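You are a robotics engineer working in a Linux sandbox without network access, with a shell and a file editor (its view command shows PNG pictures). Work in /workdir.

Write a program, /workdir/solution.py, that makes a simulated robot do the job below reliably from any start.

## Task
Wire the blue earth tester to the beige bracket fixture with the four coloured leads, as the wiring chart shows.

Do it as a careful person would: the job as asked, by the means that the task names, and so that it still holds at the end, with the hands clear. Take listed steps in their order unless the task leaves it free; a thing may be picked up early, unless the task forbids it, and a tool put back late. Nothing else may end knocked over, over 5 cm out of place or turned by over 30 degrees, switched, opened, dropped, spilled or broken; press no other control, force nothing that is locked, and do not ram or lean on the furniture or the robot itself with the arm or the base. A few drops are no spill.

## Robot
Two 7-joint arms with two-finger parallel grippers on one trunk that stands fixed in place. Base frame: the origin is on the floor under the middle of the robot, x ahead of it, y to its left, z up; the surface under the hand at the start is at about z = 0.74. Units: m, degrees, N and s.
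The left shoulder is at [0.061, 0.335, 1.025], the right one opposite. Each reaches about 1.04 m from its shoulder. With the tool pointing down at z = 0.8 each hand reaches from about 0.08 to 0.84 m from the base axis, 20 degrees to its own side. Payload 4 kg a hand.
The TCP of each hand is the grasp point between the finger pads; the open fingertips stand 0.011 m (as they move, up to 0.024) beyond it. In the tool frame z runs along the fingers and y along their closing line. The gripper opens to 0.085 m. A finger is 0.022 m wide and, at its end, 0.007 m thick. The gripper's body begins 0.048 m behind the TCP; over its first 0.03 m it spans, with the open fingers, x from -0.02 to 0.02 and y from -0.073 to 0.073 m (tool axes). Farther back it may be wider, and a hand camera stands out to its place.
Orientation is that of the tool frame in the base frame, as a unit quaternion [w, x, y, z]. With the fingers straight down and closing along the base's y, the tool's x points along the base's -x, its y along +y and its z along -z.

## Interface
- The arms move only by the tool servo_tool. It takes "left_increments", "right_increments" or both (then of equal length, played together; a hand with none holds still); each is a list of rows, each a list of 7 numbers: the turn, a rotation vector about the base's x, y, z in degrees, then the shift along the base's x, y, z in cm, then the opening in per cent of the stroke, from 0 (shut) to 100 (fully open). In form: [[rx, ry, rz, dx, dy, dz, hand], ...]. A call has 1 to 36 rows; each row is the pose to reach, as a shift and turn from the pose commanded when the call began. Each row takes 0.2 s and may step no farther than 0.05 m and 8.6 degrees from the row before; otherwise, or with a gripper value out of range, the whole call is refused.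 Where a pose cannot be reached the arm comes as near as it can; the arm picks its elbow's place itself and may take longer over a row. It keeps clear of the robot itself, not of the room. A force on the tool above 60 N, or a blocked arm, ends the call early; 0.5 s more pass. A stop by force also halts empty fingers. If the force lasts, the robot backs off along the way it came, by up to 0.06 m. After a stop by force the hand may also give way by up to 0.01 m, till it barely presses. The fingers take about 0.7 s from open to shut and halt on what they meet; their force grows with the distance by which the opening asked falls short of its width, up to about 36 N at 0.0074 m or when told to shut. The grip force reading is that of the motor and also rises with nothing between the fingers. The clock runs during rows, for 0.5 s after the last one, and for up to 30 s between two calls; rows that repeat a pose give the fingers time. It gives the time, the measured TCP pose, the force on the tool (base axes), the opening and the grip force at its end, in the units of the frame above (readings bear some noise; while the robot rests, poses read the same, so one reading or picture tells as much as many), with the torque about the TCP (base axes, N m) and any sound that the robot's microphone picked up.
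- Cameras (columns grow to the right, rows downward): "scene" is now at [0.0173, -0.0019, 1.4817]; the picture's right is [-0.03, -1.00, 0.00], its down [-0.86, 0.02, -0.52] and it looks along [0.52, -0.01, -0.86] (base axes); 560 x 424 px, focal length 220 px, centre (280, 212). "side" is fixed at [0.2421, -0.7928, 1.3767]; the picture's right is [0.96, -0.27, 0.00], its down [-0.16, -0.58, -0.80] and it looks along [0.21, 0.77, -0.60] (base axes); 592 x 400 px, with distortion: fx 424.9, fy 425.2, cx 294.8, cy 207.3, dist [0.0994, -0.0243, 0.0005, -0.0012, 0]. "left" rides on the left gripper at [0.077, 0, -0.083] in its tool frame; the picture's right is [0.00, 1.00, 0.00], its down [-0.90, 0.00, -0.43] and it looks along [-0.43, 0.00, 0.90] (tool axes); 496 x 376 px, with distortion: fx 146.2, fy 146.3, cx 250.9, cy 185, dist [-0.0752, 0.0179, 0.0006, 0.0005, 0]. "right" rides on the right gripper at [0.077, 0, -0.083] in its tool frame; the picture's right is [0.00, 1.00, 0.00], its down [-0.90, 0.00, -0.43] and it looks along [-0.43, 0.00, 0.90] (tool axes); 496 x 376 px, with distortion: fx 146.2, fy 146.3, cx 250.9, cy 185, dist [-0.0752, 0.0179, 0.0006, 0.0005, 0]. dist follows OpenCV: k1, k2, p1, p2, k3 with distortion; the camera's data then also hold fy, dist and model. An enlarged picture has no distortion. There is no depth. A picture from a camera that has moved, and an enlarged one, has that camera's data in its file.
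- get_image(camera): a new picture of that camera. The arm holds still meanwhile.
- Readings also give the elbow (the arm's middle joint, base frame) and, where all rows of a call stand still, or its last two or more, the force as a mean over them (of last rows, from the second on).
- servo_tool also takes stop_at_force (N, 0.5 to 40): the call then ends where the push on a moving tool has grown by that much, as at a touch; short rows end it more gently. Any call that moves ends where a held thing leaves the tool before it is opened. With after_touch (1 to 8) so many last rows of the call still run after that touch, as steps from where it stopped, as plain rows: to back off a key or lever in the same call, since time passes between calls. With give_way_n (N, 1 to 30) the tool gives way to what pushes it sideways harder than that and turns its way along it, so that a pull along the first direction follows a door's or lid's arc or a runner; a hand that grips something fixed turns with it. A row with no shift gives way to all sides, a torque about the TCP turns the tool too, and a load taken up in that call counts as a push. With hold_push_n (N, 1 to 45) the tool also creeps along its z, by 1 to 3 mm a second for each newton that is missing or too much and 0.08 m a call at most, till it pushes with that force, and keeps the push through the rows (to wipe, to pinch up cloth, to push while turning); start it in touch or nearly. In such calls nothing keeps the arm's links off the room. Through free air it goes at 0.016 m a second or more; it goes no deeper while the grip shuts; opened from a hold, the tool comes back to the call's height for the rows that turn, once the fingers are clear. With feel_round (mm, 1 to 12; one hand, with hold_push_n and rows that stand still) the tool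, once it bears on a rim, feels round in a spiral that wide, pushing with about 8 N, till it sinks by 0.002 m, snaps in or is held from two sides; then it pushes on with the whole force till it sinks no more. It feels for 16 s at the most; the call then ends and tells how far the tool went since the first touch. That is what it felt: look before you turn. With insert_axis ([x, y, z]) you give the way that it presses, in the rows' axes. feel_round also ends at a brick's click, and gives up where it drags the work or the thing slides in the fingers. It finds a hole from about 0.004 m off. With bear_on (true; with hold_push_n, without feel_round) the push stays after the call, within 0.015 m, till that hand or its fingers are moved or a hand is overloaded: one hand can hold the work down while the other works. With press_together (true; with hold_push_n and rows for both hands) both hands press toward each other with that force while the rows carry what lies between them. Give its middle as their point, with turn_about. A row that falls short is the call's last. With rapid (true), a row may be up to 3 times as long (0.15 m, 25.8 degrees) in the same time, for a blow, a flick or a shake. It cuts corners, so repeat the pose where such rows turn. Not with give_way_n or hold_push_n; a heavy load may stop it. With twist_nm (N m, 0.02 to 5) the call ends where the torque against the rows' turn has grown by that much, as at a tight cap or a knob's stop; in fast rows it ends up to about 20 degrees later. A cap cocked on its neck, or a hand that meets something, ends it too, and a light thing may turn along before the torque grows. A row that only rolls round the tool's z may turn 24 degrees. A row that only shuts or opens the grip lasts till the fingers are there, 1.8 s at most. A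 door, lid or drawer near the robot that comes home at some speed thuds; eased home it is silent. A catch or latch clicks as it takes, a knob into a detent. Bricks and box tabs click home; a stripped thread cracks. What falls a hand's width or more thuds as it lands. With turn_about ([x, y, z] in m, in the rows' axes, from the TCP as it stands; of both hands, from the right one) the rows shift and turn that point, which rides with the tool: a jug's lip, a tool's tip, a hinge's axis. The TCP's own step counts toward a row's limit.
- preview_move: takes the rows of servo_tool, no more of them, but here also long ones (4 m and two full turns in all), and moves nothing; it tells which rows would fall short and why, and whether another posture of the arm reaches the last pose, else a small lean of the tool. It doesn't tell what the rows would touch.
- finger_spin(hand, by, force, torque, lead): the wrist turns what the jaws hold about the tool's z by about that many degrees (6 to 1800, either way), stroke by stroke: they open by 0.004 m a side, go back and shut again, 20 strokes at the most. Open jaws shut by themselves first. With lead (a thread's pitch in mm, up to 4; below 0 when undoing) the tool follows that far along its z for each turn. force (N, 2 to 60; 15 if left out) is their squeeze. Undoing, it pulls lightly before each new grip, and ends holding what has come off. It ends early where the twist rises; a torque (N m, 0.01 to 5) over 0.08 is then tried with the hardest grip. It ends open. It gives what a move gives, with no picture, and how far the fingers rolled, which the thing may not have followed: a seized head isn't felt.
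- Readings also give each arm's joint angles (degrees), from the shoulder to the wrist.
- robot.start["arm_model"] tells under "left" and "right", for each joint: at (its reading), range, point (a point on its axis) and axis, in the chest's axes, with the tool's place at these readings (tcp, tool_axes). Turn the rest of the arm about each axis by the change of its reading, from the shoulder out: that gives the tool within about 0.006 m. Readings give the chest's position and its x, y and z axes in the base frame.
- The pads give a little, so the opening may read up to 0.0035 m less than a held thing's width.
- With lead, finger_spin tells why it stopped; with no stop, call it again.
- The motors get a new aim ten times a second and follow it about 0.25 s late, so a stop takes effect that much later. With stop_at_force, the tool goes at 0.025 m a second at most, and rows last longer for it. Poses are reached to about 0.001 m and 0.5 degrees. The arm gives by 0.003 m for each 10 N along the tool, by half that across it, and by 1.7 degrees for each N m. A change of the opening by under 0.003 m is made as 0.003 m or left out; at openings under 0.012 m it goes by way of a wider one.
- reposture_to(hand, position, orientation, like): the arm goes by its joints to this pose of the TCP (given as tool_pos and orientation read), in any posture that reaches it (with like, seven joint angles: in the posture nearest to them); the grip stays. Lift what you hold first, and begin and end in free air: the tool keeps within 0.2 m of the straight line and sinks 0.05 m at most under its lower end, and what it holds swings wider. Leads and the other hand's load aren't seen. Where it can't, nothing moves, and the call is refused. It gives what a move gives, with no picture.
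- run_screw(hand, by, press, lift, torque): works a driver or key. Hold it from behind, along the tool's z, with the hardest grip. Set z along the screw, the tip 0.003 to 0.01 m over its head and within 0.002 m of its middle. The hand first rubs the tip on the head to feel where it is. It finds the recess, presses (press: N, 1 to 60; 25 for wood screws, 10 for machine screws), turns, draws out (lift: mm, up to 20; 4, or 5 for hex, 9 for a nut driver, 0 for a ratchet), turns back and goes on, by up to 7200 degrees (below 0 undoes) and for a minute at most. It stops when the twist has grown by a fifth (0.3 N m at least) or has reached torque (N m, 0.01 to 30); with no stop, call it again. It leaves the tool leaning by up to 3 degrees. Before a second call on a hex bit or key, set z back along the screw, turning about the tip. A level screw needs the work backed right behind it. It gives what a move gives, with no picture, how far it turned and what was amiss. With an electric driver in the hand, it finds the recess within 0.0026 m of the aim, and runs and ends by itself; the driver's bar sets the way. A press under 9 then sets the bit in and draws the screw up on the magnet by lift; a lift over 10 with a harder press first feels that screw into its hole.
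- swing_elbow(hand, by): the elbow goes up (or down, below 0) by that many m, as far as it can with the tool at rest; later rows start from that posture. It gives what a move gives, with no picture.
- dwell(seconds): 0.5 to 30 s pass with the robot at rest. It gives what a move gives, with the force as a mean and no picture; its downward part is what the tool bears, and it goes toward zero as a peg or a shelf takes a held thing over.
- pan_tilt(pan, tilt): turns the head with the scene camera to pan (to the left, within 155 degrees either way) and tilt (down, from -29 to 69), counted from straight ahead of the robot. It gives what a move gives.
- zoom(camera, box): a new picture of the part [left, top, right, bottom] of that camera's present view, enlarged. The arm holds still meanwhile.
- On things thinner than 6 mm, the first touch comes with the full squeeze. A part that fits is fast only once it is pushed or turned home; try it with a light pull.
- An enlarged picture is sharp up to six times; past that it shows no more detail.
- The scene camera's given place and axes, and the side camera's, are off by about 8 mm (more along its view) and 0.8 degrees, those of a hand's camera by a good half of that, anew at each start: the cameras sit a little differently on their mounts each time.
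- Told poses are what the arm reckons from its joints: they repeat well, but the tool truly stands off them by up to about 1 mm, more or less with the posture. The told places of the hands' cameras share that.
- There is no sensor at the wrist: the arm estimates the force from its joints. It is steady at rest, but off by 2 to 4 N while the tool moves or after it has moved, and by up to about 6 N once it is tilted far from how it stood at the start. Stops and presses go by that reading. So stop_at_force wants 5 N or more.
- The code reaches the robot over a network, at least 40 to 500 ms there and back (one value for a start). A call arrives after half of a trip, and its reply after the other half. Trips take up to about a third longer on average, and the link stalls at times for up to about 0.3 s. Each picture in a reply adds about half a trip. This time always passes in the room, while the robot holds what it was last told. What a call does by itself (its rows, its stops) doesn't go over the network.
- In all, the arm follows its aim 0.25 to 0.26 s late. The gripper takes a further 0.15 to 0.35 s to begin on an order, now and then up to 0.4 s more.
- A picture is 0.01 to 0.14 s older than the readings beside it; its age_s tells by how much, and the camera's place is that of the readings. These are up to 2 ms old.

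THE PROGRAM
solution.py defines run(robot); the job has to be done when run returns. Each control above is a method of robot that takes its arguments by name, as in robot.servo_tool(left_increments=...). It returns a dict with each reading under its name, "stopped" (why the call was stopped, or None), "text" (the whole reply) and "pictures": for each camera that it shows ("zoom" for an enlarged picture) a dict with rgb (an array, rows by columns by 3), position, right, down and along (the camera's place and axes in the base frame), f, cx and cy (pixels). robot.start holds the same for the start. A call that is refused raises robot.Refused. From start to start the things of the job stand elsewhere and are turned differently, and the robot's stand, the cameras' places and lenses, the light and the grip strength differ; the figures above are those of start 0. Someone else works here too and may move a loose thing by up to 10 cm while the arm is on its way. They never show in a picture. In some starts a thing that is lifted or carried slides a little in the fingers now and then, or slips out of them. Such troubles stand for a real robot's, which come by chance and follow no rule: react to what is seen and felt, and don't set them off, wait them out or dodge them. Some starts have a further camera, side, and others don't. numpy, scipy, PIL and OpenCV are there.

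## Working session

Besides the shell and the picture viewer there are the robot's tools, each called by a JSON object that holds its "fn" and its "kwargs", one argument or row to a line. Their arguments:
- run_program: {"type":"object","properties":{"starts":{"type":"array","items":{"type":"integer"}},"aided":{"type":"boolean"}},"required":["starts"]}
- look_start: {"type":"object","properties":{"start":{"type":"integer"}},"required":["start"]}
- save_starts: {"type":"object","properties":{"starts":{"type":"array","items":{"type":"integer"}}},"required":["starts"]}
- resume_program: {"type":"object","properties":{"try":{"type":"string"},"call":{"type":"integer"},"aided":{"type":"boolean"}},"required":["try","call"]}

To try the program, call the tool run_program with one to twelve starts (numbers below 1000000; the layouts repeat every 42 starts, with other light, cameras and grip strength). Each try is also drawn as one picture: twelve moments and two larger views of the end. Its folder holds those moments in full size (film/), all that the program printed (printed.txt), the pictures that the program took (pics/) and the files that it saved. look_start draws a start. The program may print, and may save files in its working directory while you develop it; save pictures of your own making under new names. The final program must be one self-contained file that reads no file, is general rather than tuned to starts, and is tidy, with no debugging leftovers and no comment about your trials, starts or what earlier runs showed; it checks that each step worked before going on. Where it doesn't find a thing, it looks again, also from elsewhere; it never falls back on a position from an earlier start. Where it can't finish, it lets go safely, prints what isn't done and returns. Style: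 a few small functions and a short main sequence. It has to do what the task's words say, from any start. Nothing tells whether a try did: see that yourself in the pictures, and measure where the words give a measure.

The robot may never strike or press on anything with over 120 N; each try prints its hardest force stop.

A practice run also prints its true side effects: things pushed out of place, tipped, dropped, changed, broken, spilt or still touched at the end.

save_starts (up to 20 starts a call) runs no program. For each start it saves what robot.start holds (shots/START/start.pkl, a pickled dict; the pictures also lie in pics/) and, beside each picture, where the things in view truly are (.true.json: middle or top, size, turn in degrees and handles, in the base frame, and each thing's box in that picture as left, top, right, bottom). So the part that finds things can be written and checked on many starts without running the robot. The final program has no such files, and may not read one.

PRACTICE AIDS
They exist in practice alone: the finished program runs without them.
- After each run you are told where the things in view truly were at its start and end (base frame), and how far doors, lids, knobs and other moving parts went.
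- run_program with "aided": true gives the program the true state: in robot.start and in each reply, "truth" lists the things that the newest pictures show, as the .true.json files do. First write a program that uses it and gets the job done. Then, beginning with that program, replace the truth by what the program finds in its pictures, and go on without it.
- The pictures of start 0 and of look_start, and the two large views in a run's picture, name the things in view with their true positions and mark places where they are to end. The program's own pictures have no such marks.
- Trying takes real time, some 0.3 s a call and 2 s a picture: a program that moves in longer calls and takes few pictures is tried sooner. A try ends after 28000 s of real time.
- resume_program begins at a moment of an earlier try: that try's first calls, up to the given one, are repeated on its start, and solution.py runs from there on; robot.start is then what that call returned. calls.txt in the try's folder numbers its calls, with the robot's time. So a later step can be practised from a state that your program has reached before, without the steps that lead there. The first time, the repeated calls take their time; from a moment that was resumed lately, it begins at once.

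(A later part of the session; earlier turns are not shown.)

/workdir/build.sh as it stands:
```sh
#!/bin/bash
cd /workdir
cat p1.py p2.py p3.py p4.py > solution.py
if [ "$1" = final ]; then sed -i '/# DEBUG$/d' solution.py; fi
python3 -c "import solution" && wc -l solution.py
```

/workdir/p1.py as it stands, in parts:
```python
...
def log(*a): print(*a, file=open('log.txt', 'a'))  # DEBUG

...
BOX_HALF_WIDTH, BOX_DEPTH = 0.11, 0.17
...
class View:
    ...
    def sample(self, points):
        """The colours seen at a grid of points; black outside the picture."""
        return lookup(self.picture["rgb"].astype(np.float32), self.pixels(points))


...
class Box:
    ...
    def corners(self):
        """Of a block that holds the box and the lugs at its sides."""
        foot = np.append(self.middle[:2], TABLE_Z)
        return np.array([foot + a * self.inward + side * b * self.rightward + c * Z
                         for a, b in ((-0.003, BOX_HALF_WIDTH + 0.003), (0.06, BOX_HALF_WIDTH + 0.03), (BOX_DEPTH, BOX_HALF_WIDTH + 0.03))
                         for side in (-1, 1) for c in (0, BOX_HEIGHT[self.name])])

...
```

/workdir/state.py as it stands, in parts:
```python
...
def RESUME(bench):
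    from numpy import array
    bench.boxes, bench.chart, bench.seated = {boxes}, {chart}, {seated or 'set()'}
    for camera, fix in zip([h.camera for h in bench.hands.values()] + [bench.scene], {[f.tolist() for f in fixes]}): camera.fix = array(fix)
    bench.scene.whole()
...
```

```bash
cd /workdir
cp solution.py old/solution_025.py; awk 'length>128{print FILENAME":"FNR": "$0}' p1.py p2.py p3.py p4.py | grep -v "# DEBUG$"; grep -n "#" solution.py | grep -v -- "-----" | cut -c1-170; python3 -c "
import random; print(random.sample(range(1000,1000000),12))"
```

```text
p1.py:155:                          for a, b in ((-0.003, BOX_HALF_WIDTH + 0.003), (0.06, BOX_HALF_WIDTH + 0.03), (BOX_DEPTH, BOX_HALF_WIDTH + 0.03))
p2.py:26:     printed = [[glyph(cv2.putText(np.zeros((100, 100), np.uint8), character, (15, 80), font, 2.6, 1, 9)) for character in characters]
p2.py:44:             shapes[name].append(ringed_glyph(chart.mean(axis=2), middle + length * np.array([0.675 * side, -0.025]), 0.097 * length))
p2.py:73:         return grid(self.at(np.array([0, PLUG_LENGTH]))[:, None, None], np.cross(Z, self.axis), Z, 0.008, 0.008, 0.008).reshape(-1, 3)
p2.py:140:                 shadow = view.origin + (corners - view.origin) * (view.origin[2] - self.points[0, 0, 2]) / np.maximum(view.origin[2] - corners[:, 2:], 0.01)
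p2.py:148:             masks = {colour: cv2.morphologyEx(mask, cv2.MORPH_OPEN, np.ones((size, size))) for colour, mask in self.masks.items()}
p3.py:149:     for yaw, tilt, back, up in ((0, 25, 0.07, 0.11), (30, 10, 0.10, 0.10), (0, 0, 0.09, 0.10), (-20, 10, 0.10, 0.10), (0, 20, 0.09, 0.06)):
p4.py:354:             taut = any(np.linalg.norm(goal[0] - anchor) > max(length - behind, np.linalg.norm(start[0] - anchor)) for anchor in anchors)
17:# The bench and the two boxes (m).
19:BENCH_FRONT, BENCH_HALF_WIDTH = 0.335, 0.58     # from the boxes' faces, and from their middle
131:    middle: np.ndarray      # on the front face, midway between the sockets
132:    yaw: float = 0.0        # of the way into the sockets
257:PIN, BARREL, PLUG_LENGTH = 0.016, 0.03, 0.04        # lengths, each from the barrel's front
258:FLANGE = 0.0065                                     # radius of the barrel's two ends
259:PLUG_Z = TABLE_Z + FLANGE                           # of a lying plug's axis
267:    front: np.ndarray       # where the pin leaves the barrel
268:    axis: np.ndarray        # the way that the pin points
403:HAND_CAMERA = np.array([0.077, 0.0, -0.083])                                        # in tool axes
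408:WRIST, FINGERTIP, STROKE = 0.31, 0.024, 0.085       # behind the TCP, beyond the TCP, widest opening
409:TRAVEL_Z = 0.96                                     # the TCP's height from which the hand clears the boxes
582:        self.tries, self.failures = Counter(), Counter()        # for each end: in all, and in a row
647:TILT = 10               # the hand leans back from the boxes by this much
648:GRASP_BEHIND, GRASP_DEPTH = 0.017, 0.02         # the pads' middle from the barrel's front; the plug's axis from the TCP
724:STAND_OFF = 0.012       # of the pin's tip from the face while it is aimed
725:SEARCH = [(0, 0), (0, 0.0012), (0, -0.0012), (0.0012, 0), (-0.0012, 0)]     # across and up, where the pin is tried
797:        snapped = "snap" in hand.reading["text"]        # one more step then takes the barrel up to the face
850:    name: str               # of the box that it goes to
852:    cable: np.ndarray       # points 1 cm apart, from the plug on
853:    seen: bool              # else the plug is only guessed from where its cable vanishes
943:HEAD_POSES = [(0, 52), (-12, 46), (12, 58)]     # pan and tilt from which the boxes are looked for, in turn
[665954, 755646, 151078, 464290, 126545, 272617, 713224, 260286, 207837, 779800, 739971, 201986]
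```

```bash
cd /workdir; python3 - <<'E'
def rep(f,a,b):
    s=open(f).read(); assert s.count(a)==1,(f,a); open(f,'w').write(s.replace(a,b))
rep('p1.py',"(0.06, BOX_HALF_WIDTH + 0.03), (BOX_DEPTH,","(0.06, BOX_HALF_WIDTH + 0.03),\n"+" "*38+"(BOX_DEPTH,")
rep('p2.py',"2.6, 1, 9)) for character in characters]","2.6, 1, 9))\n"+" "*16+"for character in characters]")
rep('p2.py',"-0.025]), 0.097 * length))","-0.025]),\n"+" "*45+"0.097 * length))")
rep('p2.py',"np.cross(Z, self.axis), Z, 0.008, 0.008, 0.008)","np.cross(Z, self.axis), Z,\n"+" "*20+"0.008, 0.008, 0.008)")
rep('p2.py',"shadow = view.origin + (corners - view.origin) * (view.origin[2] - self.points[0, 0, 2]) / np.maximum(view.origin[2] - corners[:, 2:], 0.01)",
    "shadow = view.origin + ((corners - view.origin) * (view.origin[2] - self.points[0, 0, 2])\n"+" "*40+"/ np.maximum(view.origin[2] - corners[:, 2:], 0.01))")
rep('p2.py',"np.ones((size, size))) for colour, mask in self.masks.items()}","np.ones((size, size)))\n"+" "*21+"for colour, mask in self.masks.items()}")
rep('p3.py',"(0, 0, 0.09, 0.10), (-20,","(0, 0, 0.09, 0.10),\n"+" "*32+"(-20,")
rep('p4.py',"np.linalg.norm(start[0] - anchor)) for anchor in anchors)","np.linalg.norm(start[0] - anchor))\n"+" "*23+"for anchor in anchors)")
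E
./build.sh final; python3 -c "
import ast
a,b=(ast.dump(ast.parse(open(f).read())) for f in ('solution.py','old/solution_025.py')); print('same code:',a==b)"; grep -c "log(\|RESUME\|DEBUG\|open(" solution.py; tail -62 solution.py
```

```text
1049 solution.py
same code: True
0
    top = bench.survey()
    ends = loose_ends(bench, top)
    if sum(end.seen for end in ends) < len(bench.undone):
        top = bench.survey(also_by_hand=True)
        ends = loose_ends(bench, top)
    for crowded, end in product((False, True), in_order(bench, top, ends)):
        ready = is_ready(bench, top, end)
        plan = not ready and plan_laying(bench, top, end, 0.05 * (bench.failures[end.key] % 5 - 1), crowded)
        if ready or plan:
            bench.tries[end.key] += 1
            bench.failures[end.key] += 1
            connect(bench, end) if ready else lay_free(bench, end.plug.colour, *plan)
            bench.failures[end.key] = 0
            return
    bench.failures.clear()
    raise Trouble("no loose end can be taken")


def inspect(bench):
    """Looks at every plug that should be home, and strikes off those that aren't."""
    for name, hand in bench.hands.items():
        for colour in sorted(HUES, key=lambda colour: bench.chart[colour, name]):
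            home = bench.home(colour, name)
            axes = plugging_axes(hand, home)
            pose = home.at(GRASP_BEHIND) - (GRASP_DEPTH + HOVER) * axes[:, 2], axes
            hand.travel(*pose) if hand.parked else hand.go(*pose)
            if not is_home(hand, home):
                bench.seated.discard((colour, name))
        hand.park()


def attempt(bench, action, *arguments):
    """Does one step; if it fails, tells why and frees the hands."""
    try:
        action(*arguments)
    except (Trouble, bench.robot.Refused, cv2.error, ValueError) as trouble:
        print("Trying again:", trouble)
        for hand in bench.hands.values():
            if hand.opening == 0:
                let_go(hand)


def report(bench):
    if not bench.chart:
        return "Not done: the boxes or the chart weren't made out."
    if bench.undone:
        return "Not done: " + ", ".join(f"{colour} to {bench.chart[colour, name]}" for colour, name in bench.undone)
    return "All four leads are wired as the chart shows."


def run(robot):
    bench = Bench(robot)
    for pan, tilt in HEAD_POSES:
        if not bench.chart:
            attempt(bench, bench.get_to_know, pan, tilt)
    for _ in range(MOST_STEPS):
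        if bench.undone:
            attempt(bench, advance, bench)
            if not bench.undone:
                attempt(bench, inspect, bench)
    attempt(bench, bench.park)
    print(report(bench))
```

{"fn": "run_program", "kwargs": {
  "starts": [665954,755646,151078,464290,126545,272617,713224,260286,207837,779800,739971,201986]
}}

```text
start 665954: the program ran to its end; ended at 755 s after 422 calls; force stops 0; side effects: none; picture: runs/026_start665954/film.png
truly, at the start (base frame, m): red test lead middle [0.414, 0.02, 0.743]; red plug middle [0.426, 0.274, 0.746], turned -19.0 degrees; red plug middle [0.439, -0.234, 0.746], turned -159.0 degrees; yellow test lead middle [0.58, 0.041, 0.742]; yellow plug middle [0.62, 0.342, 0.746], turned -24.0 degrees; yellow plug middle [0.577, -0.264, 0.746], turned -164.0 degrees; green test lead middle [0.338, 0.003, 0.743]; green plug middle [0.348, 0.207, 0.746], turned -18.0 degrees; green plug middle [0.365, -0.2, 0.746], turned -158.0 degrees; blue test lead middle [0.52, 0.086, 0.743]; blue plug middle [0.486, 0.338, 0.746], turned -8.0 degrees; blue plug middle [0.59, -0.158, 0.747], turned -147.0 degrees
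truly, at the end (base frame, m): red test lead middle [0.544, 0.052, 0.771]; red plug middle [0.623, 0.253, 0.785], turned -89.0 degrees; red plug middle [0.623, -0.149, 0.785], turned -90.0 degrees; yellow test lead middle [0.517, -0.026, 0.757]; yellow plug middle [0.623, 0.201, 0.785], turned -90.0 degrees; yellow plug middle [0.623, -0.253, 0.785], turned -90.0 degrees; green test lead middle [0.53, 0.026, 0.768]; green plug middle [0.623, 0.149, 0.785], turned -90.0 degrees; green plug middle [0.623, -0.097, 0.785], turned -90.0 degrees; blue test lead middle [0.51, -0.048, 0.758]; blue plug middle [0.623, 0.097, 0.785], turned -90.0 degrees; blue plug middle [0.623, -0.201, 0.785], turned -90.0 degrees; ring gauge middle [0.375, -0.79, 0.751], turned -90.0 degrees; thick pin gauge middle [0.37, -0.86, 0.762], turned -90.0 degrees; block gauge middle [0.37, -0.935, 0.752], turned -12.0 degrees
Trying again: the fingers met something on their way down
All four leads are wired as the chart shows.

start 755646: the program ran to its end; ended at 832 s after 434 calls; force stops 0; side effects: none; picture: runs/026_start755646/film.png
truly, at the start (base frame, m): red test lead middle [0.541, 0.084, 0.744]; red plug middle [0.592, 0.331, 0.746], turned -26.0 degrees; red plug middle [0.553, -0.167, 0.746], turned -160.0 degrees; yellow test lead middle [0.592, -0.084, 0.742]; yellow plug middle [0.533, 0.207, 0.746], turned -7.0 degrees; yellow plug middle [0.673, -0.371, 0.746], turned -143.0 degrees; green test lead middle [0.361, 0.083, 0.743]; green plug middle [0.42, 0.279, 0.746], turned -31.0 degrees; green plug middle [0.339, -0.12, 0.746], turned -171.0 degrees; blue test lead middle [0.452, 0.003, 0.743]; blue plug middle [0.476, 0.256, 0.746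], turned -21.0 degrees; blue plug middle [0.465, -0.251, 0.746], turned -161.0 degrees
truly, at the end (base frame, m): red test lead middle [0.549, 0.053, 0.763]; red plug middle [0.623, 0.253, 0.785], turned -90.0 degrees; red plug middle [0.623, -0.149, 0.785], turned -90.0 degrees; yellow test lead middle [0.519, -0.022, 0.757]; yellow plug middle [0.623, 0.201, 0.785], turned -90.0 degrees; yellow plug middle [0.623, -0.253, 0.785], turned -90.0 degrees; green test lead middle [0.529, 0.025, 0.77]; green plug middle [0.623, 0.149, 0.785], turned -90.0 degrees; green plug middle [0.623, -0.097, 0.785], turned -90.0 degrees; blue test lead middle [0.512, -0.046, 0.76]; blue plug middle [0.623, 0.097, 0.785], turned -90.0 degrees; blue plug middle [0.623, -0.201, 0.785], turned -90.0 degrees; ring gauge middle [0.375, -0.79, 0.751], turned -90.0 degrees; thick pin gauge middle [0.37, -0.86, 0.762], turned -90.0 degrees; block gauge middle [0.37, -0.935, 0.752], turned -12.0 degrees
All four leads are wired as the chart shows.

start 151078: the program ran to its end; ended at 676 s after 379 calls; force stops 0; side effects: none; picture: runs/026_start151078/film.png
truly, at the start (base frame, m): red test lead middle [0.386, -0.187, 0.743]; red plug middle [0.433, 0.063, 0.746], turned -27.0 degrees; red plug middle [0.375, -0.441, 0.746], turned -167.0 degrees; yellow test lead middle [0.574, -0.232, 0.742]; yellow plug middle [0.566, 0.072, 0.746], turned -15.0 degrees; yellow plug middle [0.619, -0.533, 0.746], turned -155.0 degrees; green test lead middle [0.345, -0.059, 0.743]; green plug middle [0.384, 0.142, 0.746], turned -26.0 degrees; green plug middle [0.344, -0.264, 0.746], turned -166.0 degrees; blue test lead middle [0.512, -0.208, 0.743];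 blue plug middle [0.495, 0.046, 0.746], turned -12.0 degrees; blue plug middle [0.567, -0.457, 0.746], turned -152.0 degrees
truly, at the end (base frame, m): red test lead middle [0.545, -0.098, 0.771]; red plug middle [0.623, 0.103, 0.785], turned -89.0 degrees; red plug middle [0.623, -0.299, 0.785], turned -90.0 degrees; yellow test lead middle [0.518, -0.174, 0.758]; yellow plug middle [0.623, 0.051, 0.785], turned -90.0 degrees; yellow plug middle [0.623, -0.403, 0.785], turned -90.0 degrees; green test lead middle [0.53, -0.125, 0.768]; green plug middle [0.623, -0.001, 0.785], turned -90.0 degrees; green plug middle [0.623, -0.247, 0.785], turned -90.0 degrees; blue test lead middle [0.51, -0.2, 0.757]; blue plug middle [0.623, -0.053, 0.785], turned -90.0 degrees; blue plug middle [0.623, -0.351, 0.785], turned -90.0 degrees; ring gauge middle [0.375, -0.94, 0.751], turned -90.0 degrees; piercing punch middle [0.535, 0.806, 0.768], turned -90.0 degrees
All four leads are wired as the chart shows.

start 464290: the program ran to its end; ended at 793 s after 448 calls; force stops 0; side effects: none; picture: runs/026_start464290/film.png
truly, at the start (base frame, m): red test lead middle [0.253, 0.022, 0.743]; red plug middle [0.242, 0.276, 0.746], turned -15.0 degrees; red plug middle [0.299, -0.229, 0.746], turned -154.0 degrees; yellow test lead middle [0.454, -0.025, 0.742]; yellow plug middle [0.472, 0.276, 0.746], turned -25.0 degrees; yellow plug middle [0.435, -0.33, 0.746], turned 179.0 degrees; green test lead middle [0.258, -0.115, 0.744]; green plug middle [0.339, 0.056, 0.746], turned -59.0 degrees; green plug middle [0.278, -0.315, 0.746], turned -156.0 degrees; blue test lead middle [0.438, -0.159, 0.743]; blue plug middle [0.52, 0.083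, 0.746], turned -29.0 degrees; blue plug middle [0.401, -0.408, 0.746], turned -168.0 degrees
truly, at the end (base frame, m): red test lead middle [0.443, -0.048, 0.771]; red plug middle [0.523, 0.153, 0.785], turned -90.0 degrees; red plug middle [0.523, -0.249, 0.785], turned -90.0 degrees; yellow test lead middle [0.421, -0.123, 0.756]; yellow plug middle [0.523, 0.101, 0.785], turned -90.0 degrees; yellow plug middle [0.523, -0.353, 0.785], turned -90.0 degrees; green test lead middle [0.431, -0.075, 0.768]; green plug middle [0.522, 0.049, 0.785], turned -90.0 degrees; green plug middle [0.523, -0.197, 0.785], turned -90.0 degrees; blue test lead middle [0.41, -0.15, 0.758]; blue plug middle [0.523, -0.003, 0.785], turned -90.0 degrees; blue plug middle [0.523, -0.301, 0.785], turned -90.0 degrees; ring gauge middle [0.275, -0.89, 0.751], turned -90.0 degrees; piercing punch middle [0.435, 0.856, 0.768], turned -90.0 degrees; piercing punch middle [0.435, 0.904, 0.768], turned -90.0 degrees
All four leads are wired as the chart shows.

start 126545: the program ran to its end; ended at 571 s after 336 calls; force stops 0; side effects: none; picture: runs/026_start126545/film.png
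truly, at the start (base frame, m): red test lead middle [0.447, 0.021, 0.743]; red plug middle [0.446, 0.276, 0.746], turned -16.0 degrees; red plug middle [0.482, -0.231, 0.746], turned -156.0 degrees; yellow test lead middle [0.57, 0.027, 0.742]; yellow plug middle [0.576, 0.331, 0.746], turned -18.0 degrees; yellow plug middle [0.6, -0.276, 0.746], turned -158.0 degrees; green test lead middle [0.411, -0.076, 0.743]; green plug middle [0.435, 0.127, 0.746], turned -22.0 degrees; green plug middle [0.424, -0.28, 0.746], turned -162.0 degrees; blue test lead middle [0.502, -0.106, 0.743]; blue plug middle [0.526, 0.147, 0.746], turned -21.0 degrees; blue plug middle [0.515, -0.36, 0.746], turned -161.0 degrees
truly, at the end (base frame, m): red test lead middle [0.595, 0.002, 0.771]; red plug middle [0.673, 0.203, 0.785], turned -90.0 degrees; red plug middle [0.673, -0.199, 0.785], turned -91.0 degrees; yellow test lead middle [0.568, -0.076, 0.756]; yellow plug middle [0.673, 0.151, 0.785], turned -90.0 degrees; yellow plug middle [0.673, -0.303, 0.785], turned -90.0 degrees; green test lead middle [0.58, -0.025, 0.768]; green plug middle [0.673, 0.099, 0.785], turned -90.0 degrees; green plug middle [0.673, -0.147, 0.785], turned -90.0 degrees; blue test lead middle [0.559, -0.1, 0.758]; blue plug middle [0.673, 0.047, 0.785], turned -90.0 degrees; blue plug middle [0.673, -0.251, 0.785], turned -90.0 degrees; ring gauge middle [0.425, -0.84, 0.751], turned -90.0 degrees; thick pin gauge middle [0.42, -0.91, 0.762], turned -90.0 degrees
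All four leads are wired as the chart shows.

start 272617: the program ran to its end; ended at 720 s after 387 calls; force stops 0; side effects: none; picture: runs/026_start272617/film.png
truly, at the start (base frame, m): red test lead middle [0.412, -0.014, 0.743]; red plug middle [0.43, 0.24, 0.746], turned -20.0 degrees; red plug middle [0.429, -0.268, 0.746], turned -160.0 degrees; yellow test lead middle [0.499, -0.081, 0.742]; yellow plug middle [0.56, 0.217, 0.746], turned -28.0 degrees; yellow plug middle [0.474, -0.384, 0.746], turned -168.0 degrees; green test lead middle [0.318, 0.059, 0.743]; green plug middle [0.338, 0.262, 0.746], turned -20.0 degrees; green plug middle [0.336, -0.146, 0.746], turned -160.0 degrees; blue test lead middle [0.568, -0.114, 0.743]; blue plug middle [0.582, 0.14, 0.746], turned -19.0 degrees; blue plug middle [0.592, -0.367, 0.746], turned -159.0 degrees
truly, at the end (base frame, m): red test lead middle [0.544, 0.002, 0.772]; red plug middle [0.623, 0.203, 0.785], turned -89.0 degrees; red plug middle [0.623, -0.199, 0.785], turned -90.0 degrees; yellow test lead middle [0.519, -0.075, 0.756]; yellow plug middle [0.623, 0.151, 0.785], turned -90.0 degrees; yellow plug middle [0.623, -0.303, 0.785], turned -90.0 degrees; green test lead middle [0.53, -0.025, 0.769]; green plug middle [0.623, 0.099, 0.785], turned -90.0 degrees; green plug middle [0.623, -0.147, 0.785], turned -90.0 degrees; blue test lead middle [0.511, -0.095, 0.758]; blue plug middle [0.623, 0.047, 0.785], turned -90.0 degrees; blue plug middle [0.623, -0.251, 0.785], turned -90.0 degrees; ring gauge middle [0.375, -0.84, 0.751], turned -90.0 degrees; thick pin gauge middle [0.37, -0.91, 0.762], turned -90.0 degrees
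All four leads are wired as the chart shows.

start 713224: the program ran to its end; ended at 917 s after 512 calls; force stops 0; side effects: none; picture: runs/026_start713224/film.png
truly, at the start (base frame, m): red test lead middle [0.253, 0.022, 0.743]; red plug middle [0.242, 0.276, 0.746], turned -15.0 degrees; red plug middle [0.299, -0.229, 0.746], turned -154.0 degrees; yellow test lead middle [0.454, -0.025, 0.742]; yellow plug middle [0.472, 0.276, 0.746], turned -25.0 degrees; yellow plug middle [0.435, -0.33, 0.746], turned 179.0 degrees; green test lead middle [0.258, -0.115, 0.744]; green plug middle [0.339, 0.056, 0.746], turned -59.0 degrees; green plug middle [0.278, -0.315, 0.746], turned -156.0 degrees; blue test lead middle [0.438, -0.159, 0.743]; blue plug middle [0.52, 0.083, 0.746], turned -29.0 degrees; blue plug middle [0.401, -0.408, 0.746], turned -168.0 degrees
truly, at the end (base frame, m): red test lead middle [0.439, -0.048, 0.777]; red plug middle [0.523, 0.153, 0.785], turned 91.0 degrees; red plug middle [0.523, -0.249, 0.785], turned 89.0 degrees; yellow test lead middle [0.429, -0.113, 0.756]; yellow plug middle [0.523, 0.101, 0.785], turned -90.0 degrees; yellow plug middle [0.523, -0.353, 0.785], turned -90.0 degrees; green test lead middle [0.431, -0.075, 0.767]; green plug middle [0.523, 0.049, 0.785], turned -90.0 degrees; green plug middle [0.523, -0.197, 0.785], turned -90.0 degrees; blue test lead middle [0.413, -0.165, 0.757]; blue plug middle [0.523, -0.003, 0.785], turned -90.0 degrees; blue plug middle [0.523, -0.301, 0.785], turned -89.0 degrees; ring gauge middle [0.275, -0.89, 0.751], turned -90.0 degrees; thick pin gauge middle [0.27, -0.96, 0.762], turned -90.0 degrees
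All four leads are wired as the chart shows.

start 260286: the program ran to its end; ended at 912 s after 461 calls; force stops 0; side effects: none; picture: runs/026_start260286/film.png
truly, at the start (base frame, m): red test lead middle [0.539, -0.05, 0.743]; red plug middle [0.5, 0.202, 0.746], turned -5.0 degrees; red plug middle [0.574, -0.302, 0.746], turned -167.0 degrees; yellow test lead middle [0.631, -0.237, 0.742]; yellow plug middle [0.597, 0.065, 0.746], turned -13.0 degrees; yellow plug middle [0.693, -0.536, 0.746], turned -151.0 degrees; green test lead middle [0.416, -0.146, 0.743]; green plug middle [0.435, 0.058, 0.746], turned -20.0 degrees; green plug middle [0.435, -0.35, 0.746], turned -160.0 degrees; blue test lead middle [0.46, -0.074, 0.742]; blue plug middle [0.44, 0.179, 0.746], turned -14.0 degrees; blue plug middle [0.492, -0.326, 0.746], turned -154.0 degrees
truly, at the end (base frame, m): red test lead middle [0.598, -0.1, 0.766]; red plug middle [0.673, 0.103, 0.785], turned -90.0 degrees; red plug middle [0.673, -0.299, 0.785], turned -90.0 degrees; yellow test lead middle [0.569, -0.174, 0.757]; yellow plug middle [0.673, 0.051, 0.785], turned -90.0 degrees; yellow plug middle [0.673, -0.403, 0.785], turned -90.0 degrees; green test lead middle [0.579, -0.125, 0.769]; green plug middle [0.673, -0.001, 0.785], turned -90.0 degrees; green plug middle [0.673, -0.247, 0.785], turned -90.0 degrees; blue test lead middle [0.558, -0.205, 0.758]; blue plug middle [0.673, -0.053, 0.785], turned -90.0 degrees; blue plug middle [0.673, -0.351, 0.785], turned -90.0 degrees
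Trying again: the lead caught on something or slipped out
All four leads are wired as the chart shows.

start 207837: the program ran to its end; ended at 758 s after 386 calls; force stops 0; side effects: none; picture: runs/026_start207837/film.png
truly, at the start (base frame, m): red test lead middle [0.362, -0.043, 0.743]; red plug middle [0.379, 0.21, 0.746], turned -20.0 degrees; red plug middle [0.381, -0.297, 0.746], turned -160.0 degrees; yellow test lead middle [0.536, -0.039, 0.742]; yellow plug middle [0.607, 0.256, 0.746], turned -30.0 degrees; yellow plug middle [0.501, -0.342, 0.746], turned -170.0 degrees; green test lead middle [0.309, -0.109, 0.743]; green plug middle [0.326, 0.094, 0.746], turned -19.0 degrees; green plug middle [0.33, -0.313, 0.746], turned -159.0 degrees; blue test lead middle [0.473, -0.201, 0.743]; blue plug middle [0.527, 0.048, 0.746], turned -28.0 degrees; blue plug middle [0.457, -0.455, 0.746], turned -168.0 degrees
truly, at the end (base frame, m): red test lead middle [0.495, -0.048, 0.77]; red plug middle [0.573, 0.153, 0.785], turned -90.0 degrees; red plug middle [0.573, -0.249, 0.785], turned -90.0 degrees; yellow test lead middle [0.467, -0.123, 0.756]; yellow plug middle [0.573, 0.101, 0.785], turned -90.0 degrees; yellow plug middle [0.573, -0.353, 0.785], turned -90.0 degrees; green test lead middle [0.481, -0.075, 0.766]; green plug middle [0.573, 0.049, 0.785], turned -90.0 degrees; green plug middle [0.573, -0.197, 0.785], turned -90.0 degrees; blue test lead middle [0.464, -0.169, 0.758]; blue plug middle [0.573, -0.003, 0.785], turned -90.0 degrees; blue plug middle [0.573, -0.301, 0.785], turned -90.0 degrees; ring gauge middle [0.325, -0.89, 0.751], turned -90.0 degrees; thick pin gauge middle [0.32, -0.96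, 0.762], turned -90.0 degrees; piercing punch middle [0.485, 0.856, 0.768], turned -90.0 degrees; piercing punch middle [0.485, 0.904, 0.768], turned -90.0 degrees
All four leads are wired as the chart shows.

start 779800: the program ran to its end; ended at 958 s after 471 calls; force stops 0; side effects: none; picture: runs/026_start779800/film.png
truly, at the start (base frame, m): red test lead middle [0.472, -0.197, 0.744]; red plug middle [0.494, 0.03, 0.747], turned 18.0 degrees; red plug middle [0.446, -0.431, 0.746], turned -150.0 degrees; yellow test lead middle [0.516, -0.168, 0.742]; yellow plug middle [0.541, 0.136, 0.746], turned -19.0 degrees; yellow plug middle [0.526, -0.472, 0.746], turned -162.0 degrees; green test lead middle [0.302, -0.102, 0.743]; green plug middle [0.318, 0.102, 0.746], turned -19.0 degrees; green plug middle [0.323, -0.305, 0.746], turned -159.0 degrees; blue test lead middle [0.467, -0.054, 0.743]; blue plug middle [0.428, 0.193, 0.746], turned -5.0 degrees; blue plug middle [0.461, -0.303, 0.746], turned 177.0 degrees
truly, at the end (base frame, m): red test lead middle [0.499, -0.051, 0.76]; red plug middle [0.573, 0.153, 0.785], turned -89.0 degrees; red plug middle [0.573, -0.249, 0.785], turned -90.0 degrees; yellow test lead middle [0.466, -0.123, 0.76]; yellow plug middle [0.573, 0.101, 0.785], turned 90.0 degrees; yellow plug middle [0.573, -0.353, 0.785], turned 90.0 degrees; green test lead middle [0.48, -0.075, 0.768]; green plug middle [0.573, 0.049, 0.785], turned -90.0 degrees; green plug middle [0.573, -0.197, 0.785], turned -90.0 degrees; blue test lead middle [0.481, -0.136, 0.757]; blue plug middle [0.573, -0.003, 0.785], turned -90.0 degrees; blue plug middle [0.573, -0.301, 0.785], turned -90.0 degrees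; ring gauge middle [0.325, -0.89, 0.751], turned -90.0 degrees; thick pin gauge middle [0.32, -0.96, 0.762], turned -90.0 degrees; piercing punch middle [0.485, 0.856, 0.768], turned -90.0 degrees; piercing punch middle [0.485, 0.904, 0.768], turned -90.0 degrees
All four leads are wired as the chart shows.

start 739971: the program ran to its end; ended at 784 s after 446 calls; force stops 0; side effects: none; picture: runs/026_start739971/film.png
truly, at the start (base frame, m): red test lead middle [0.556, -0.01, 0.743]; red plug middle [0.646, 0.223, 0.746], turned -20.0 degrees; red plug middle [0.53, -0.241, 0.746], turned -144.0 degrees; yellow test lead middle [0.581, -0.056, 0.744]; yellow plug middle [0.593, 0.243, 0.746], turned -17.0 degrees; yellow plug middle [0.59, -0.355, 0.746], turned -161.0 degrees; green test lead middle [0.387, -0.123, 0.743]; green plug middle [0.423, 0.078, 0.746], turned -25.0 degrees; green plug middle [0.387, -0.328, 0.746], turned -165.0 degrees; blue test lead middle [0.626, -0.199, 0.743]; blue plug middle [0.621, 0.055, 0.746], turned -16.0 degrees; blue plug middle [0.67, -0.45, 0.746], turned -154.0 degrees
truly, at the end (base frame, m): red test lead middle [0.589, -0.048, 0.769]; red plug middle [0.673, 0.153, 0.785], turned 91.0 degrees; red plug middle [0.673, -0.249, 0.785], turned 89.0 degrees; yellow test lead middle [0.571, -0.132, 0.759]; yellow plug middle [0.673, 0.101, 0.785], turned -90.0 degrees; yellow plug middle [0.673, -0.353, 0.785], turned -90.0 degrees; green test lead middle [0.581, -0.075, 0.767]; green plug middle [0.673, 0.049, 0.785], turned -90.0 degrees; green plug middle [0.673, -0.197, 0.785], turned -90.0 degrees; blue test lead middle [0.562, -0.169, 0.758]; blue plug middle [0.673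, -0.003, 0.785], turned -90.0 degrees; blue plug middle [0.673, -0.301, 0.785], turned -90.0 degrees; ring gauge middle [0.425, -0.89, 0.751], turned -90.0 degrees
All four leads are wired as the chart shows.

start 201986: the program ran to its end; ended at 688 s after 387 calls; force stops 0; side effects: none; picture: runs/026_start201986/film.png
truly, at the start (base frame, m): red test lead middle [0.457, -0.221, 0.743]; red plug middle [0.48, 0.033, 0.746], turned -21.0 degrees; red plug middle [0.469, -0.475, 0.746], turned -161.0 degrees; yellow test lead middle [0.656, -0.196, 0.742]; yellow plug middle [0.645, 0.109, 0.746], turned -12.0 degrees; yellow plug middle [0.702, -0.497, 0.746], turned -155.0 degrees; green test lead middle [0.416, -0.088, 0.743]; green plug middle [0.456, 0.113, 0.746], turned -26.0 degrees; green plug middle [0.413, -0.293, 0.746], turned -166.0 degrees; blue test lead middle [0.551, -0.233, 0.743]; blue plug middle [0.619, 0.013, 0.746], turned -30.0 degrees; blue plug middle [0.517, -0.485, 0.746], turned -172.0 degrees
truly, at the end (base frame, m): red test lead middle [0.595, -0.098, 0.771]; red plug middle [0.673, 0.103, 0.785], turned -89.0 degrees; red plug middle [0.673, -0.299, 0.785], turned -90.0 degrees; yellow test lead middle [0.567, -0.176, 0.758]; yellow plug middle [0.673, 0.051, 0.785], turned -90.0 degrees; yellow plug middle [0.673, -0.403, 0.785], turned -90.0 degrees; green test lead middle [0.58, -0.125, 0.768]; green plug middle [0.673, -0.001, 0.785], turned -90.0 degrees; green plug middle [0.673, -0.247, 0.785], turned -90.0 degrees; blue test lead middle [0.561, -0.2, 0.757]; blue plug middle [0.673, -0.053, 0.785], turned -90.0 degrees; blue plug middle [0.673, -0.351, 0.785], turned -90.0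 degrees
All four leads are wired as the chart shows.
```

```bash
cd /workdir
python3 - <<'E'
import glob,cv2,numpy as np,os
tiles=[]
for d in sorted(glob.glob('runs/026_*')):
    im=cv2.imread(d+'/film.png'); t=cv2.resize(im[400:600,990:1250][20:150,30:230],(480,312),interpolation=cv2.INTER_CUBIC)
    f=sorted(glob.glob(d+'/film/*'))
    cv2.putText(t,d.split('start')[1],(5,20),0,0.6,(255,255,255),2); tiles.append(t)
cv2.imwrite('view/a.png',np.vstack([np.hstack(tiles[i:i+4]) for i in (0,4,8)]))
print(f)
E
ls runs/026_start260286; head -c 600 runs/026_start260286/calls.txt; awk '{printf "%s:%s:%s ",$1,$2,substr($4,1,3)}' runs/026_start260286/calls.txt | cut -c1-3000
```

```text
['runs/026_start779800/film/00_0s.png', 'runs/026_start779800/film/01_39s.png', 'runs/026_start779800/film/02_75s.png', 'runs/026_start779800/film/03_109s.png', 'runs/026_start779800/film/04_159s.png', 'runs/026_start779800/film/05_227s.png', 'runs/026_start779800/film/06_318s.png', 'runs/026_start779800/film/07_436s.png', 'runs/026_start779800/film/08_607s.png', 'runs/026_start779800/film/09_712s.png', 'runs/026_start779800/film/10_833s.png', 'runs/026_start779800/film/11_958s.png']
calls.txt
film
film.png
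pics
printed.txt
solution.py
1 5.6 s reposture_to
2 9.6 s reposture_to
3 11.1 s pan_tilt
4 11.4 s get_image
5 11.9 s zoom
6 18.3 s reposture_to
7 19.8 s servo_tool
8 20.1 s zoom
9 21.7 s servo_tool
10 22.0 s zoom
11 24.0 s servo_tool
12 24.3 s zoom
13 26.4 s servo_tool
14 26.7 s zoom
15 28.5 s servo_tool
16 28.8 s zoom
17 30.8 s servo_tool
18 31.1 s zoom
19 33.1 s servo_tool
20 39.2 s reposture_to
21 42.8 s reposture_to
22 44.2 s servo_tool
23 44.6 s zoom
24 46.0 s servo_tool
25 46.3 s zoom
26 48.3 s servo_tool
27 48.6 s zoom
28 50.7 s servo_tool
29 51.0 s zoom
30 52.8 s servo_tool
31 53.1 s zoom
32 55.0 s servo_tool
33 51:5.6:rep 2:9.6:rep 3:11.1:pan 4:11.4:get 5:11.9:zoo 6:18.3:rep 7:19.8:ser 8:20.1:zoo 9:21.7:ser 10:22.0:zoo 11:24.0:ser 12:24.3:zoo 13:26.4:ser 14:26.7:zoo 15:28.5:ser 16:28.8:zoo 17:30.8:ser 18:31.1:zoo 19:33.1:ser 20:39.2:rep 21:42.8:rep 22:44.2:ser 23:44.6:zoo 24:46.0:ser 25:46.3:zoo 26:48.3:ser 27:48.6:zoo 28:50.7:ser 29:51.0:zoo 30:52.8:ser 31:53.1:zoo 32:55.0:ser 33:55.3:zoo 34:57.5:ser 35:60.7:rep 36:61.2:zoo 37:61.8:zoo 38:62.3:zoo 39:66.8:ser 40:70.6:rep 41:72.6:ser 42:72.9:zoo 43:74.3:ser 44:76.5:ser 45:77.9:ser 46:81.3:ser 47:88.3:ser 48:89.3:ser 49:93.6:ser 50:95.0:ser 51:96.2:ser 52:98.2:ser 53:101.6:rep 54:101.9:zoo 55:102.3:zoo 56:106.8:ser 57:113.1:rep 58:115.1:ser 59:115.4:zoo 60:116.9:ser 61:119.1:ser 62:120.5:ser 63:123.9:ser 64:124.9:ser 65:128.3:ser 66:128.6:zoo 67:131.4:ser 68:132.8:ser 69:133.1:zoo 70:134.5:ser 71:137.7:ser 72:138.7:ser 73:140.3:ser 74:143.7:ser 75:145.1:ser 76:146.5:ser 77:147.9:ser 78:149.3:ser 79:150.7:ser 80:152.1:ser 81:153.6:ser 82:155.0:ser 83:156.4:ser 84:157.8:ser 85:159.2:ser 86:160.6:ser 87:162.4:ser 88:163.8:ser 89:165.0:ser 90:165.3:zoo 91:167.1:ser 92:172.8:rep 93:173.1:zoo 94:173.6:zoo 95:177.3:ser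 96:181.4:rep 97:183.6:ser 98:183.9:zoo 99:185.3:ser 100:187.5:ser 101:188.9:ser 102:192.3:ser 103:193.3:ser 104:197.8:ser 105:198.1:zoo 106:200.9:ser 107:202.3:ser 108:202.6:zoo 109:204.0:ser 110:207.4:ser 111:208.4:ser 112:210.0:ser 113:213.4:ser 114:214.8:ser 115:216.2:ser 116:217.7:ser 117:219.1:ser 118:220.5:ser 119:221.9:ser 120:223.1:ser 121:224.5:ser 122:225.7:ser 123:226.0:zoo 124:228.1:ser 125:231.5:rep 126:231.8:zoo 127:232.3:zoo 128:234.7:zoo 129:240.4:rep 130:240.8:zoo 131:246.5:rep 132:246.8:zoo 133:250.4:rep 134:250.7:zoo 135:254.3:rep 136:257.6:ser 137:263.1:rep 138:265.2:ser 139:265.5:zoo 140:266.9:ser 141:269.1:ser 142:270.8:ser 143:274.2:ser 144:275.2:ser 145:281.3:ser 146:281.6:zoo 147:284.3:ser 148:285.7:ser 149:286.0:zoo 150:287.4:ser 151:290.3:ser 152:291.3:ser 153:292.9:ser 154:296.4:ser 155:297.8:ser 156:299.2:ser 157:300.6:ser 158:302.1:ser 159:303.5:ser 160:304.9:ser 161:306.3:ser 162:307.7:ser 163:309.1:ser 164:310.5:ser 165:311.9:ser 166:313.3:ser 167:315.3:ser 168:316.7:ser 169:317.9:ser 170:318.2:zoo 171:320.4:ser 172:325.3:rep 173:325.6:zoo 174:326.1:zoo 175:328.6:zoo 176:334.4:rep 177:334.7:zoo 178:340.4:rep 179:340.7:zoo 180:344.3:rep 181:344.6:zoo 182:348.2:rep 183:351.5:ser 184:356.3:rep 185:358.3:ser 186:358.6:zoo 187:360.1:ser 188:362.3:ser 189:363.7:ser 190:367.1:ser 191:368.1:ser 192:373.3:ser 193:373.6:zoo 194:376.4:ser 195:377.8:ser 196:378.1:zoo 197:379.5:ser 198:383.0:ser 199:384.0:ser 200:385.6:ser 201:389.2:ser 202:390.6:ser 203:392.1:ser 204:393.5:ser 205:394.9:ser 206:396.3:ser 207:397.7:ser 208:399.1:ser 209:400.5:ser 210:402.4:ser 211:403.6:ser 212:403.9:zoo 213:405.7:ser 214:409.3:rep 215:409.6:zoo 216:410.1:zoo 217:412.4:zoo 218:418.1:rep 219:418.4:zoo 220:424.2:rep 221:424.5:zoo 222:428.1:rep 223:428.4:zoo 224:432.0:rep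 225:435.2:ser 226:442.4:re
```

View /workdir/view/a.png

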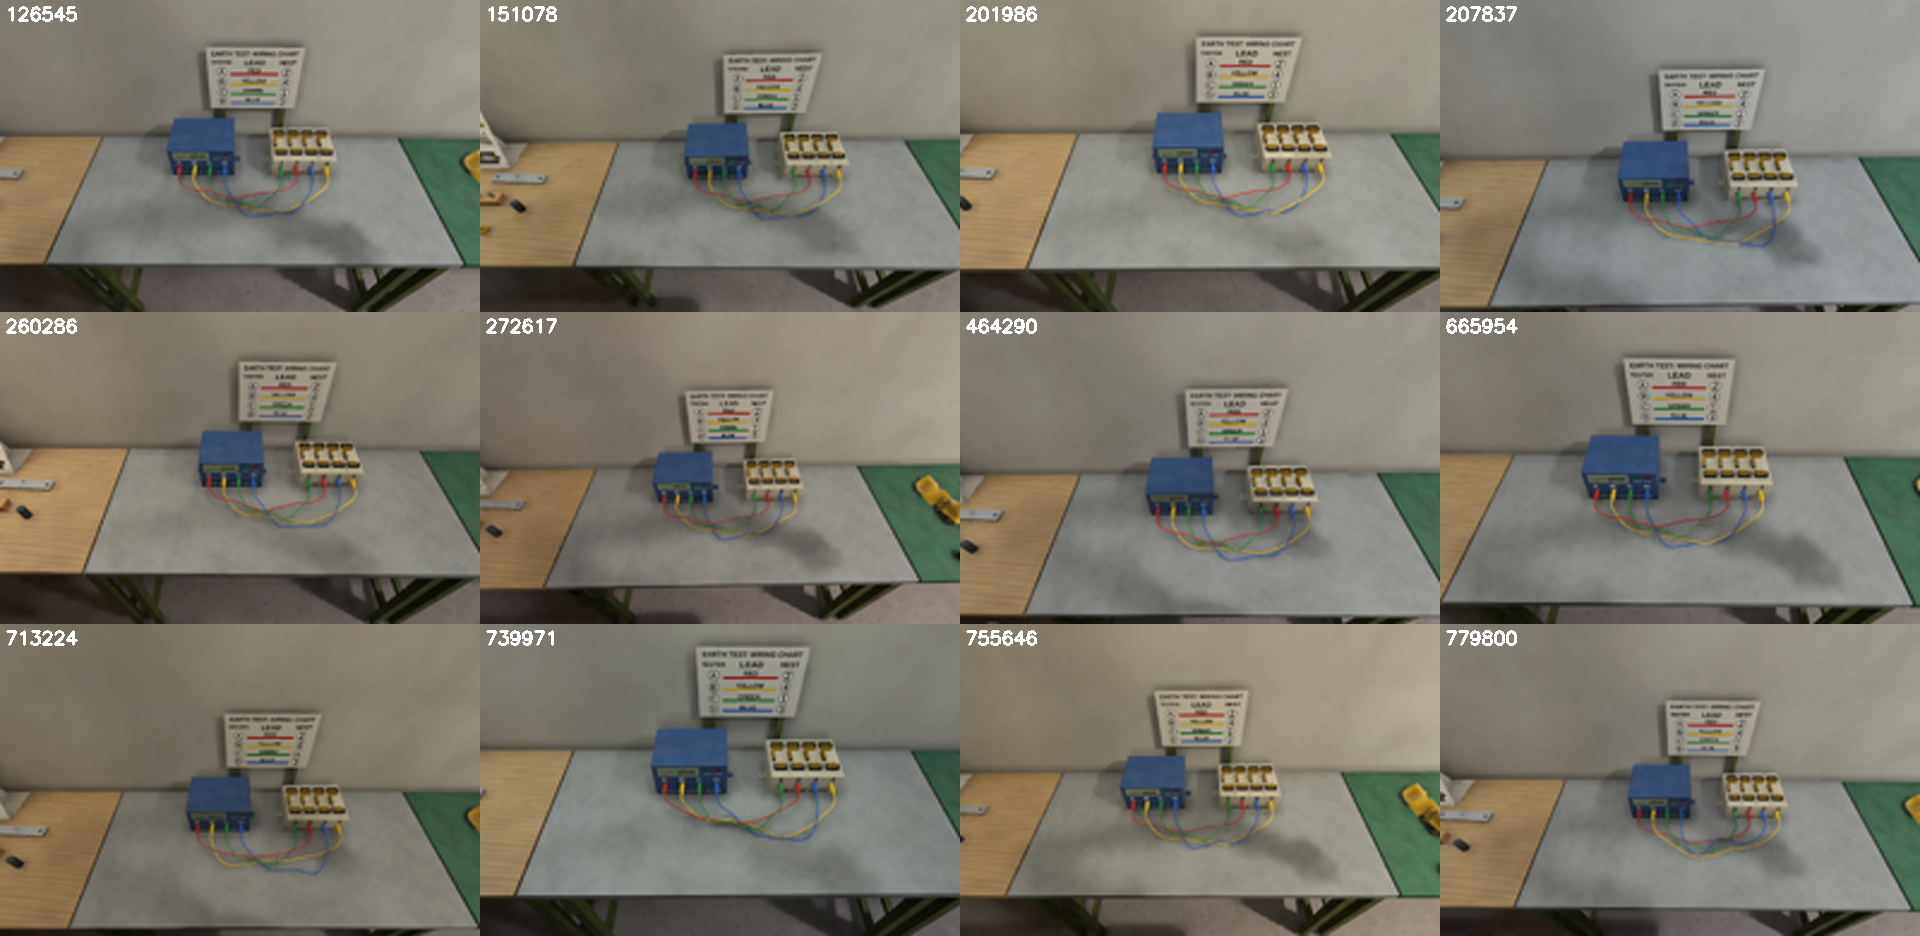

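```bash
cd /workdir; for s in 260286 665954; do echo "== $s"; awk '{k=substr($4,1,1); if(k=="r"&&p!="r")printf "\n%s(%s) ",$1,$2; printf "%s",k; p=k}' runs/026_start$s/calls.txt | awk 'length($2)>6{printf "%s %s | ",$1,$2}'; echo; ls runs/026_start$s/film | tr '\n' ' '; echo; done; cmp solution.py runs/026_start260286/solution.py && echo "solution.py is the file that was tried"
```

```text
== 260286
6(18.3) rszszszszszszs | 20(39.2) rrszszszszszszs | 40(70.6) rszssssssssss | 57(113.1) rszsssssszsszsssssssssssssssssssszs | 96(181.4) rszsssssszsszsssssssssssssszs | 137(263.1) rszsssssszsszsssssssssssssssssssszs | 184(356.3) rszsssssszsszssssssssssssssszs | 226(442.4) rszsssssssss | 250(504.0) rszssssssssss | 267(542.9) rszssssssssss | 284(582.5) rszssssssssss | 301(623.4) rszsssssszsszsssssssssssssssssssszs | 340(695.4) rszsssssszsszsssssssssssssszs | 373(757.0) rszsssssszsszsssssssssssssssszs | 408(824.2) rszsssssszsszsssssssssssssssssssz | 441(883.8) rszszszszs | 451(900.3) rszszszszs | 
00_0s.png 01_31s.png 02_73s.png 03_102s.png 04_154s.png 05_215s.png 06_301s.png 07_418s.png 08_585s.png 09_687s.png 10_804s.png 11_912s.png 
== 665954
6(15.3) rszszszszszszs | 20(32.1) rrszszszszszszs | 40(64.9) rszssssssssss | 57(101.6) rszssssssssss | 82(161.1) rszssssssssss | 99(201.2) rszsssssszsszsssssssssssssszs | 142(279.7) rszssssssssss | 159(316.4) rszsssssszsszsssssssssssssszs | 192(373.1) rszsssssszsszsssssssssssssssssssszs | 231(435.4) rszsssssszsszssssssssssssssssssszs | 269(499.7) rszsssssszsszssssssssssssssszs | 303(558.8) rszsssssszsszsssssssssssssssssszs | 340(620.0) rszsssssszsszssssssssssssssszs | 374(681.7) rszsssssszsszssssssssssssssz | 402(731.1) rszszszszs | 412(744.2) rszszszszs | 
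00_0s.png 01_22s.png 02_60s.png 03_92s.png 04_126s.png 05_181s.png 06_232s.png 07_327s.png 08_407s.png 09_505s.png 10_692s.png 11_755s.png 
solution.py is the file that was tried
```

```bash
cd /workdir; sed -n 225,240p runs/026_start260286/calls.txt | tr '\n' ';'; echo; python3 - <<'E'
import glob,cv2,numpy as np,os
f=[p for p in sorted(glob.glob('runs/026_start260286/pics/*_zoom.png')) if 215<=int(os.path.basename(p)[:3])<=244]
print([os.path.basename(p) for p in f])
t=[cv2.putText(cv2.resize(cv2.imread(p),(560,424)),os.path.basename(p)[:3],(5,20),0,0.7,(0,0,255),2) for p in f][:9]
t+=[np.zeros_like(t[0])]*(-len(t)%3)
cv2.imwrite('view/a.png',np.vstack([np.hstack(t[i:i+3]) for i in range(0,len(t),3)]))
E
```

```text
225 435.2 s servo_tool;226 442.4 s reposture_to;227 444.4 s servo_tool;228 444.8 s zoom;229 446.1 s servo_tool;230 448.3 s servo_tool;231 449.9 s servo_tool;232 453.6 s servo_tool;233 454.8 s servo_tool;234 458.8 s servo_tool;235 460.2 s servo_tool;236 461.4 s servo_tool;237 463.4 s servo_tool;238 470.7 s reposture_to;239 471.0 s zoom;240 471.5 s zoom;
['216_zoom.png', '222_zoom.png', '229_zoom.png', '233_zoom.png']
```

```bash
cd /workdir; ls runs/026_start260286/pics/*_zoom.png | xargs -n1 basename | cut -c1-3 | tr '\n' ' '; python3 - <<'E'
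import glob,cv2,numpy as np,os
f=[p for p in sorted(glob.glob('runs/026_start260286/pics/*_zoom.png'))]
print(len(f))
E
awk '$4=="zoom"{n++; if($1>=215&&$1<=248) printf "call %s = zoom no. %d; ",$1,n}' runs/026_start260286/calls.txt
```

```text
007 011 013 016 018 020 023 030 032 034 037 039 041 045 046 047 053 069 070 075 084 087 112 116 117 122 130 133 150 154 155 156 159 161 163 169 177 181 204 207 208 209 212 214 216 222 229 233 250 253 254 255 258 260 262 268 280 281 282 284 286 288 294 307 308 312 325 326 331 343 344 349 356 359 381 385 386 390 397 400 416 419 420 424 432 435 453 456 457 461 468 472 492 495 497 499 501 506 508 510 512 101
call 215 = zoom no. 50; call 216 = zoom no. 51; call 217 = zoom no. 52; call 219 = zoom no. 53; call 221 = zoom no. 54; call 223 = zoom no. 55; call 228 = zoom no. 56; call 239 = zoom no. 57; call 240 = zoom no. 58; call 241 = zoom no. 59; call 243 = zoom no. 60; call 245 = zoom no. 61; call 247 = zoom no. 62; 
```

```bash
cd /workdir; python3 - <<'E'
import glob,cv2,numpy as np,os
f=sorted(glob.glob('runs/026_start260286/pics/*_zoom.png'))
t=[cv2.putText(cv2.resize(cv2.imread(f[n-1]),(560,424)),f'zoom {n}',(5,20),0,0.7,(0,0,255),2) for n in (50,51,56,57,58,61)]
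cv2.imwrite('view/a.png',np.vstack([np.hstack(t[:3]),np.hstack(t[3:])]))
E
```

```text
(no output)
```

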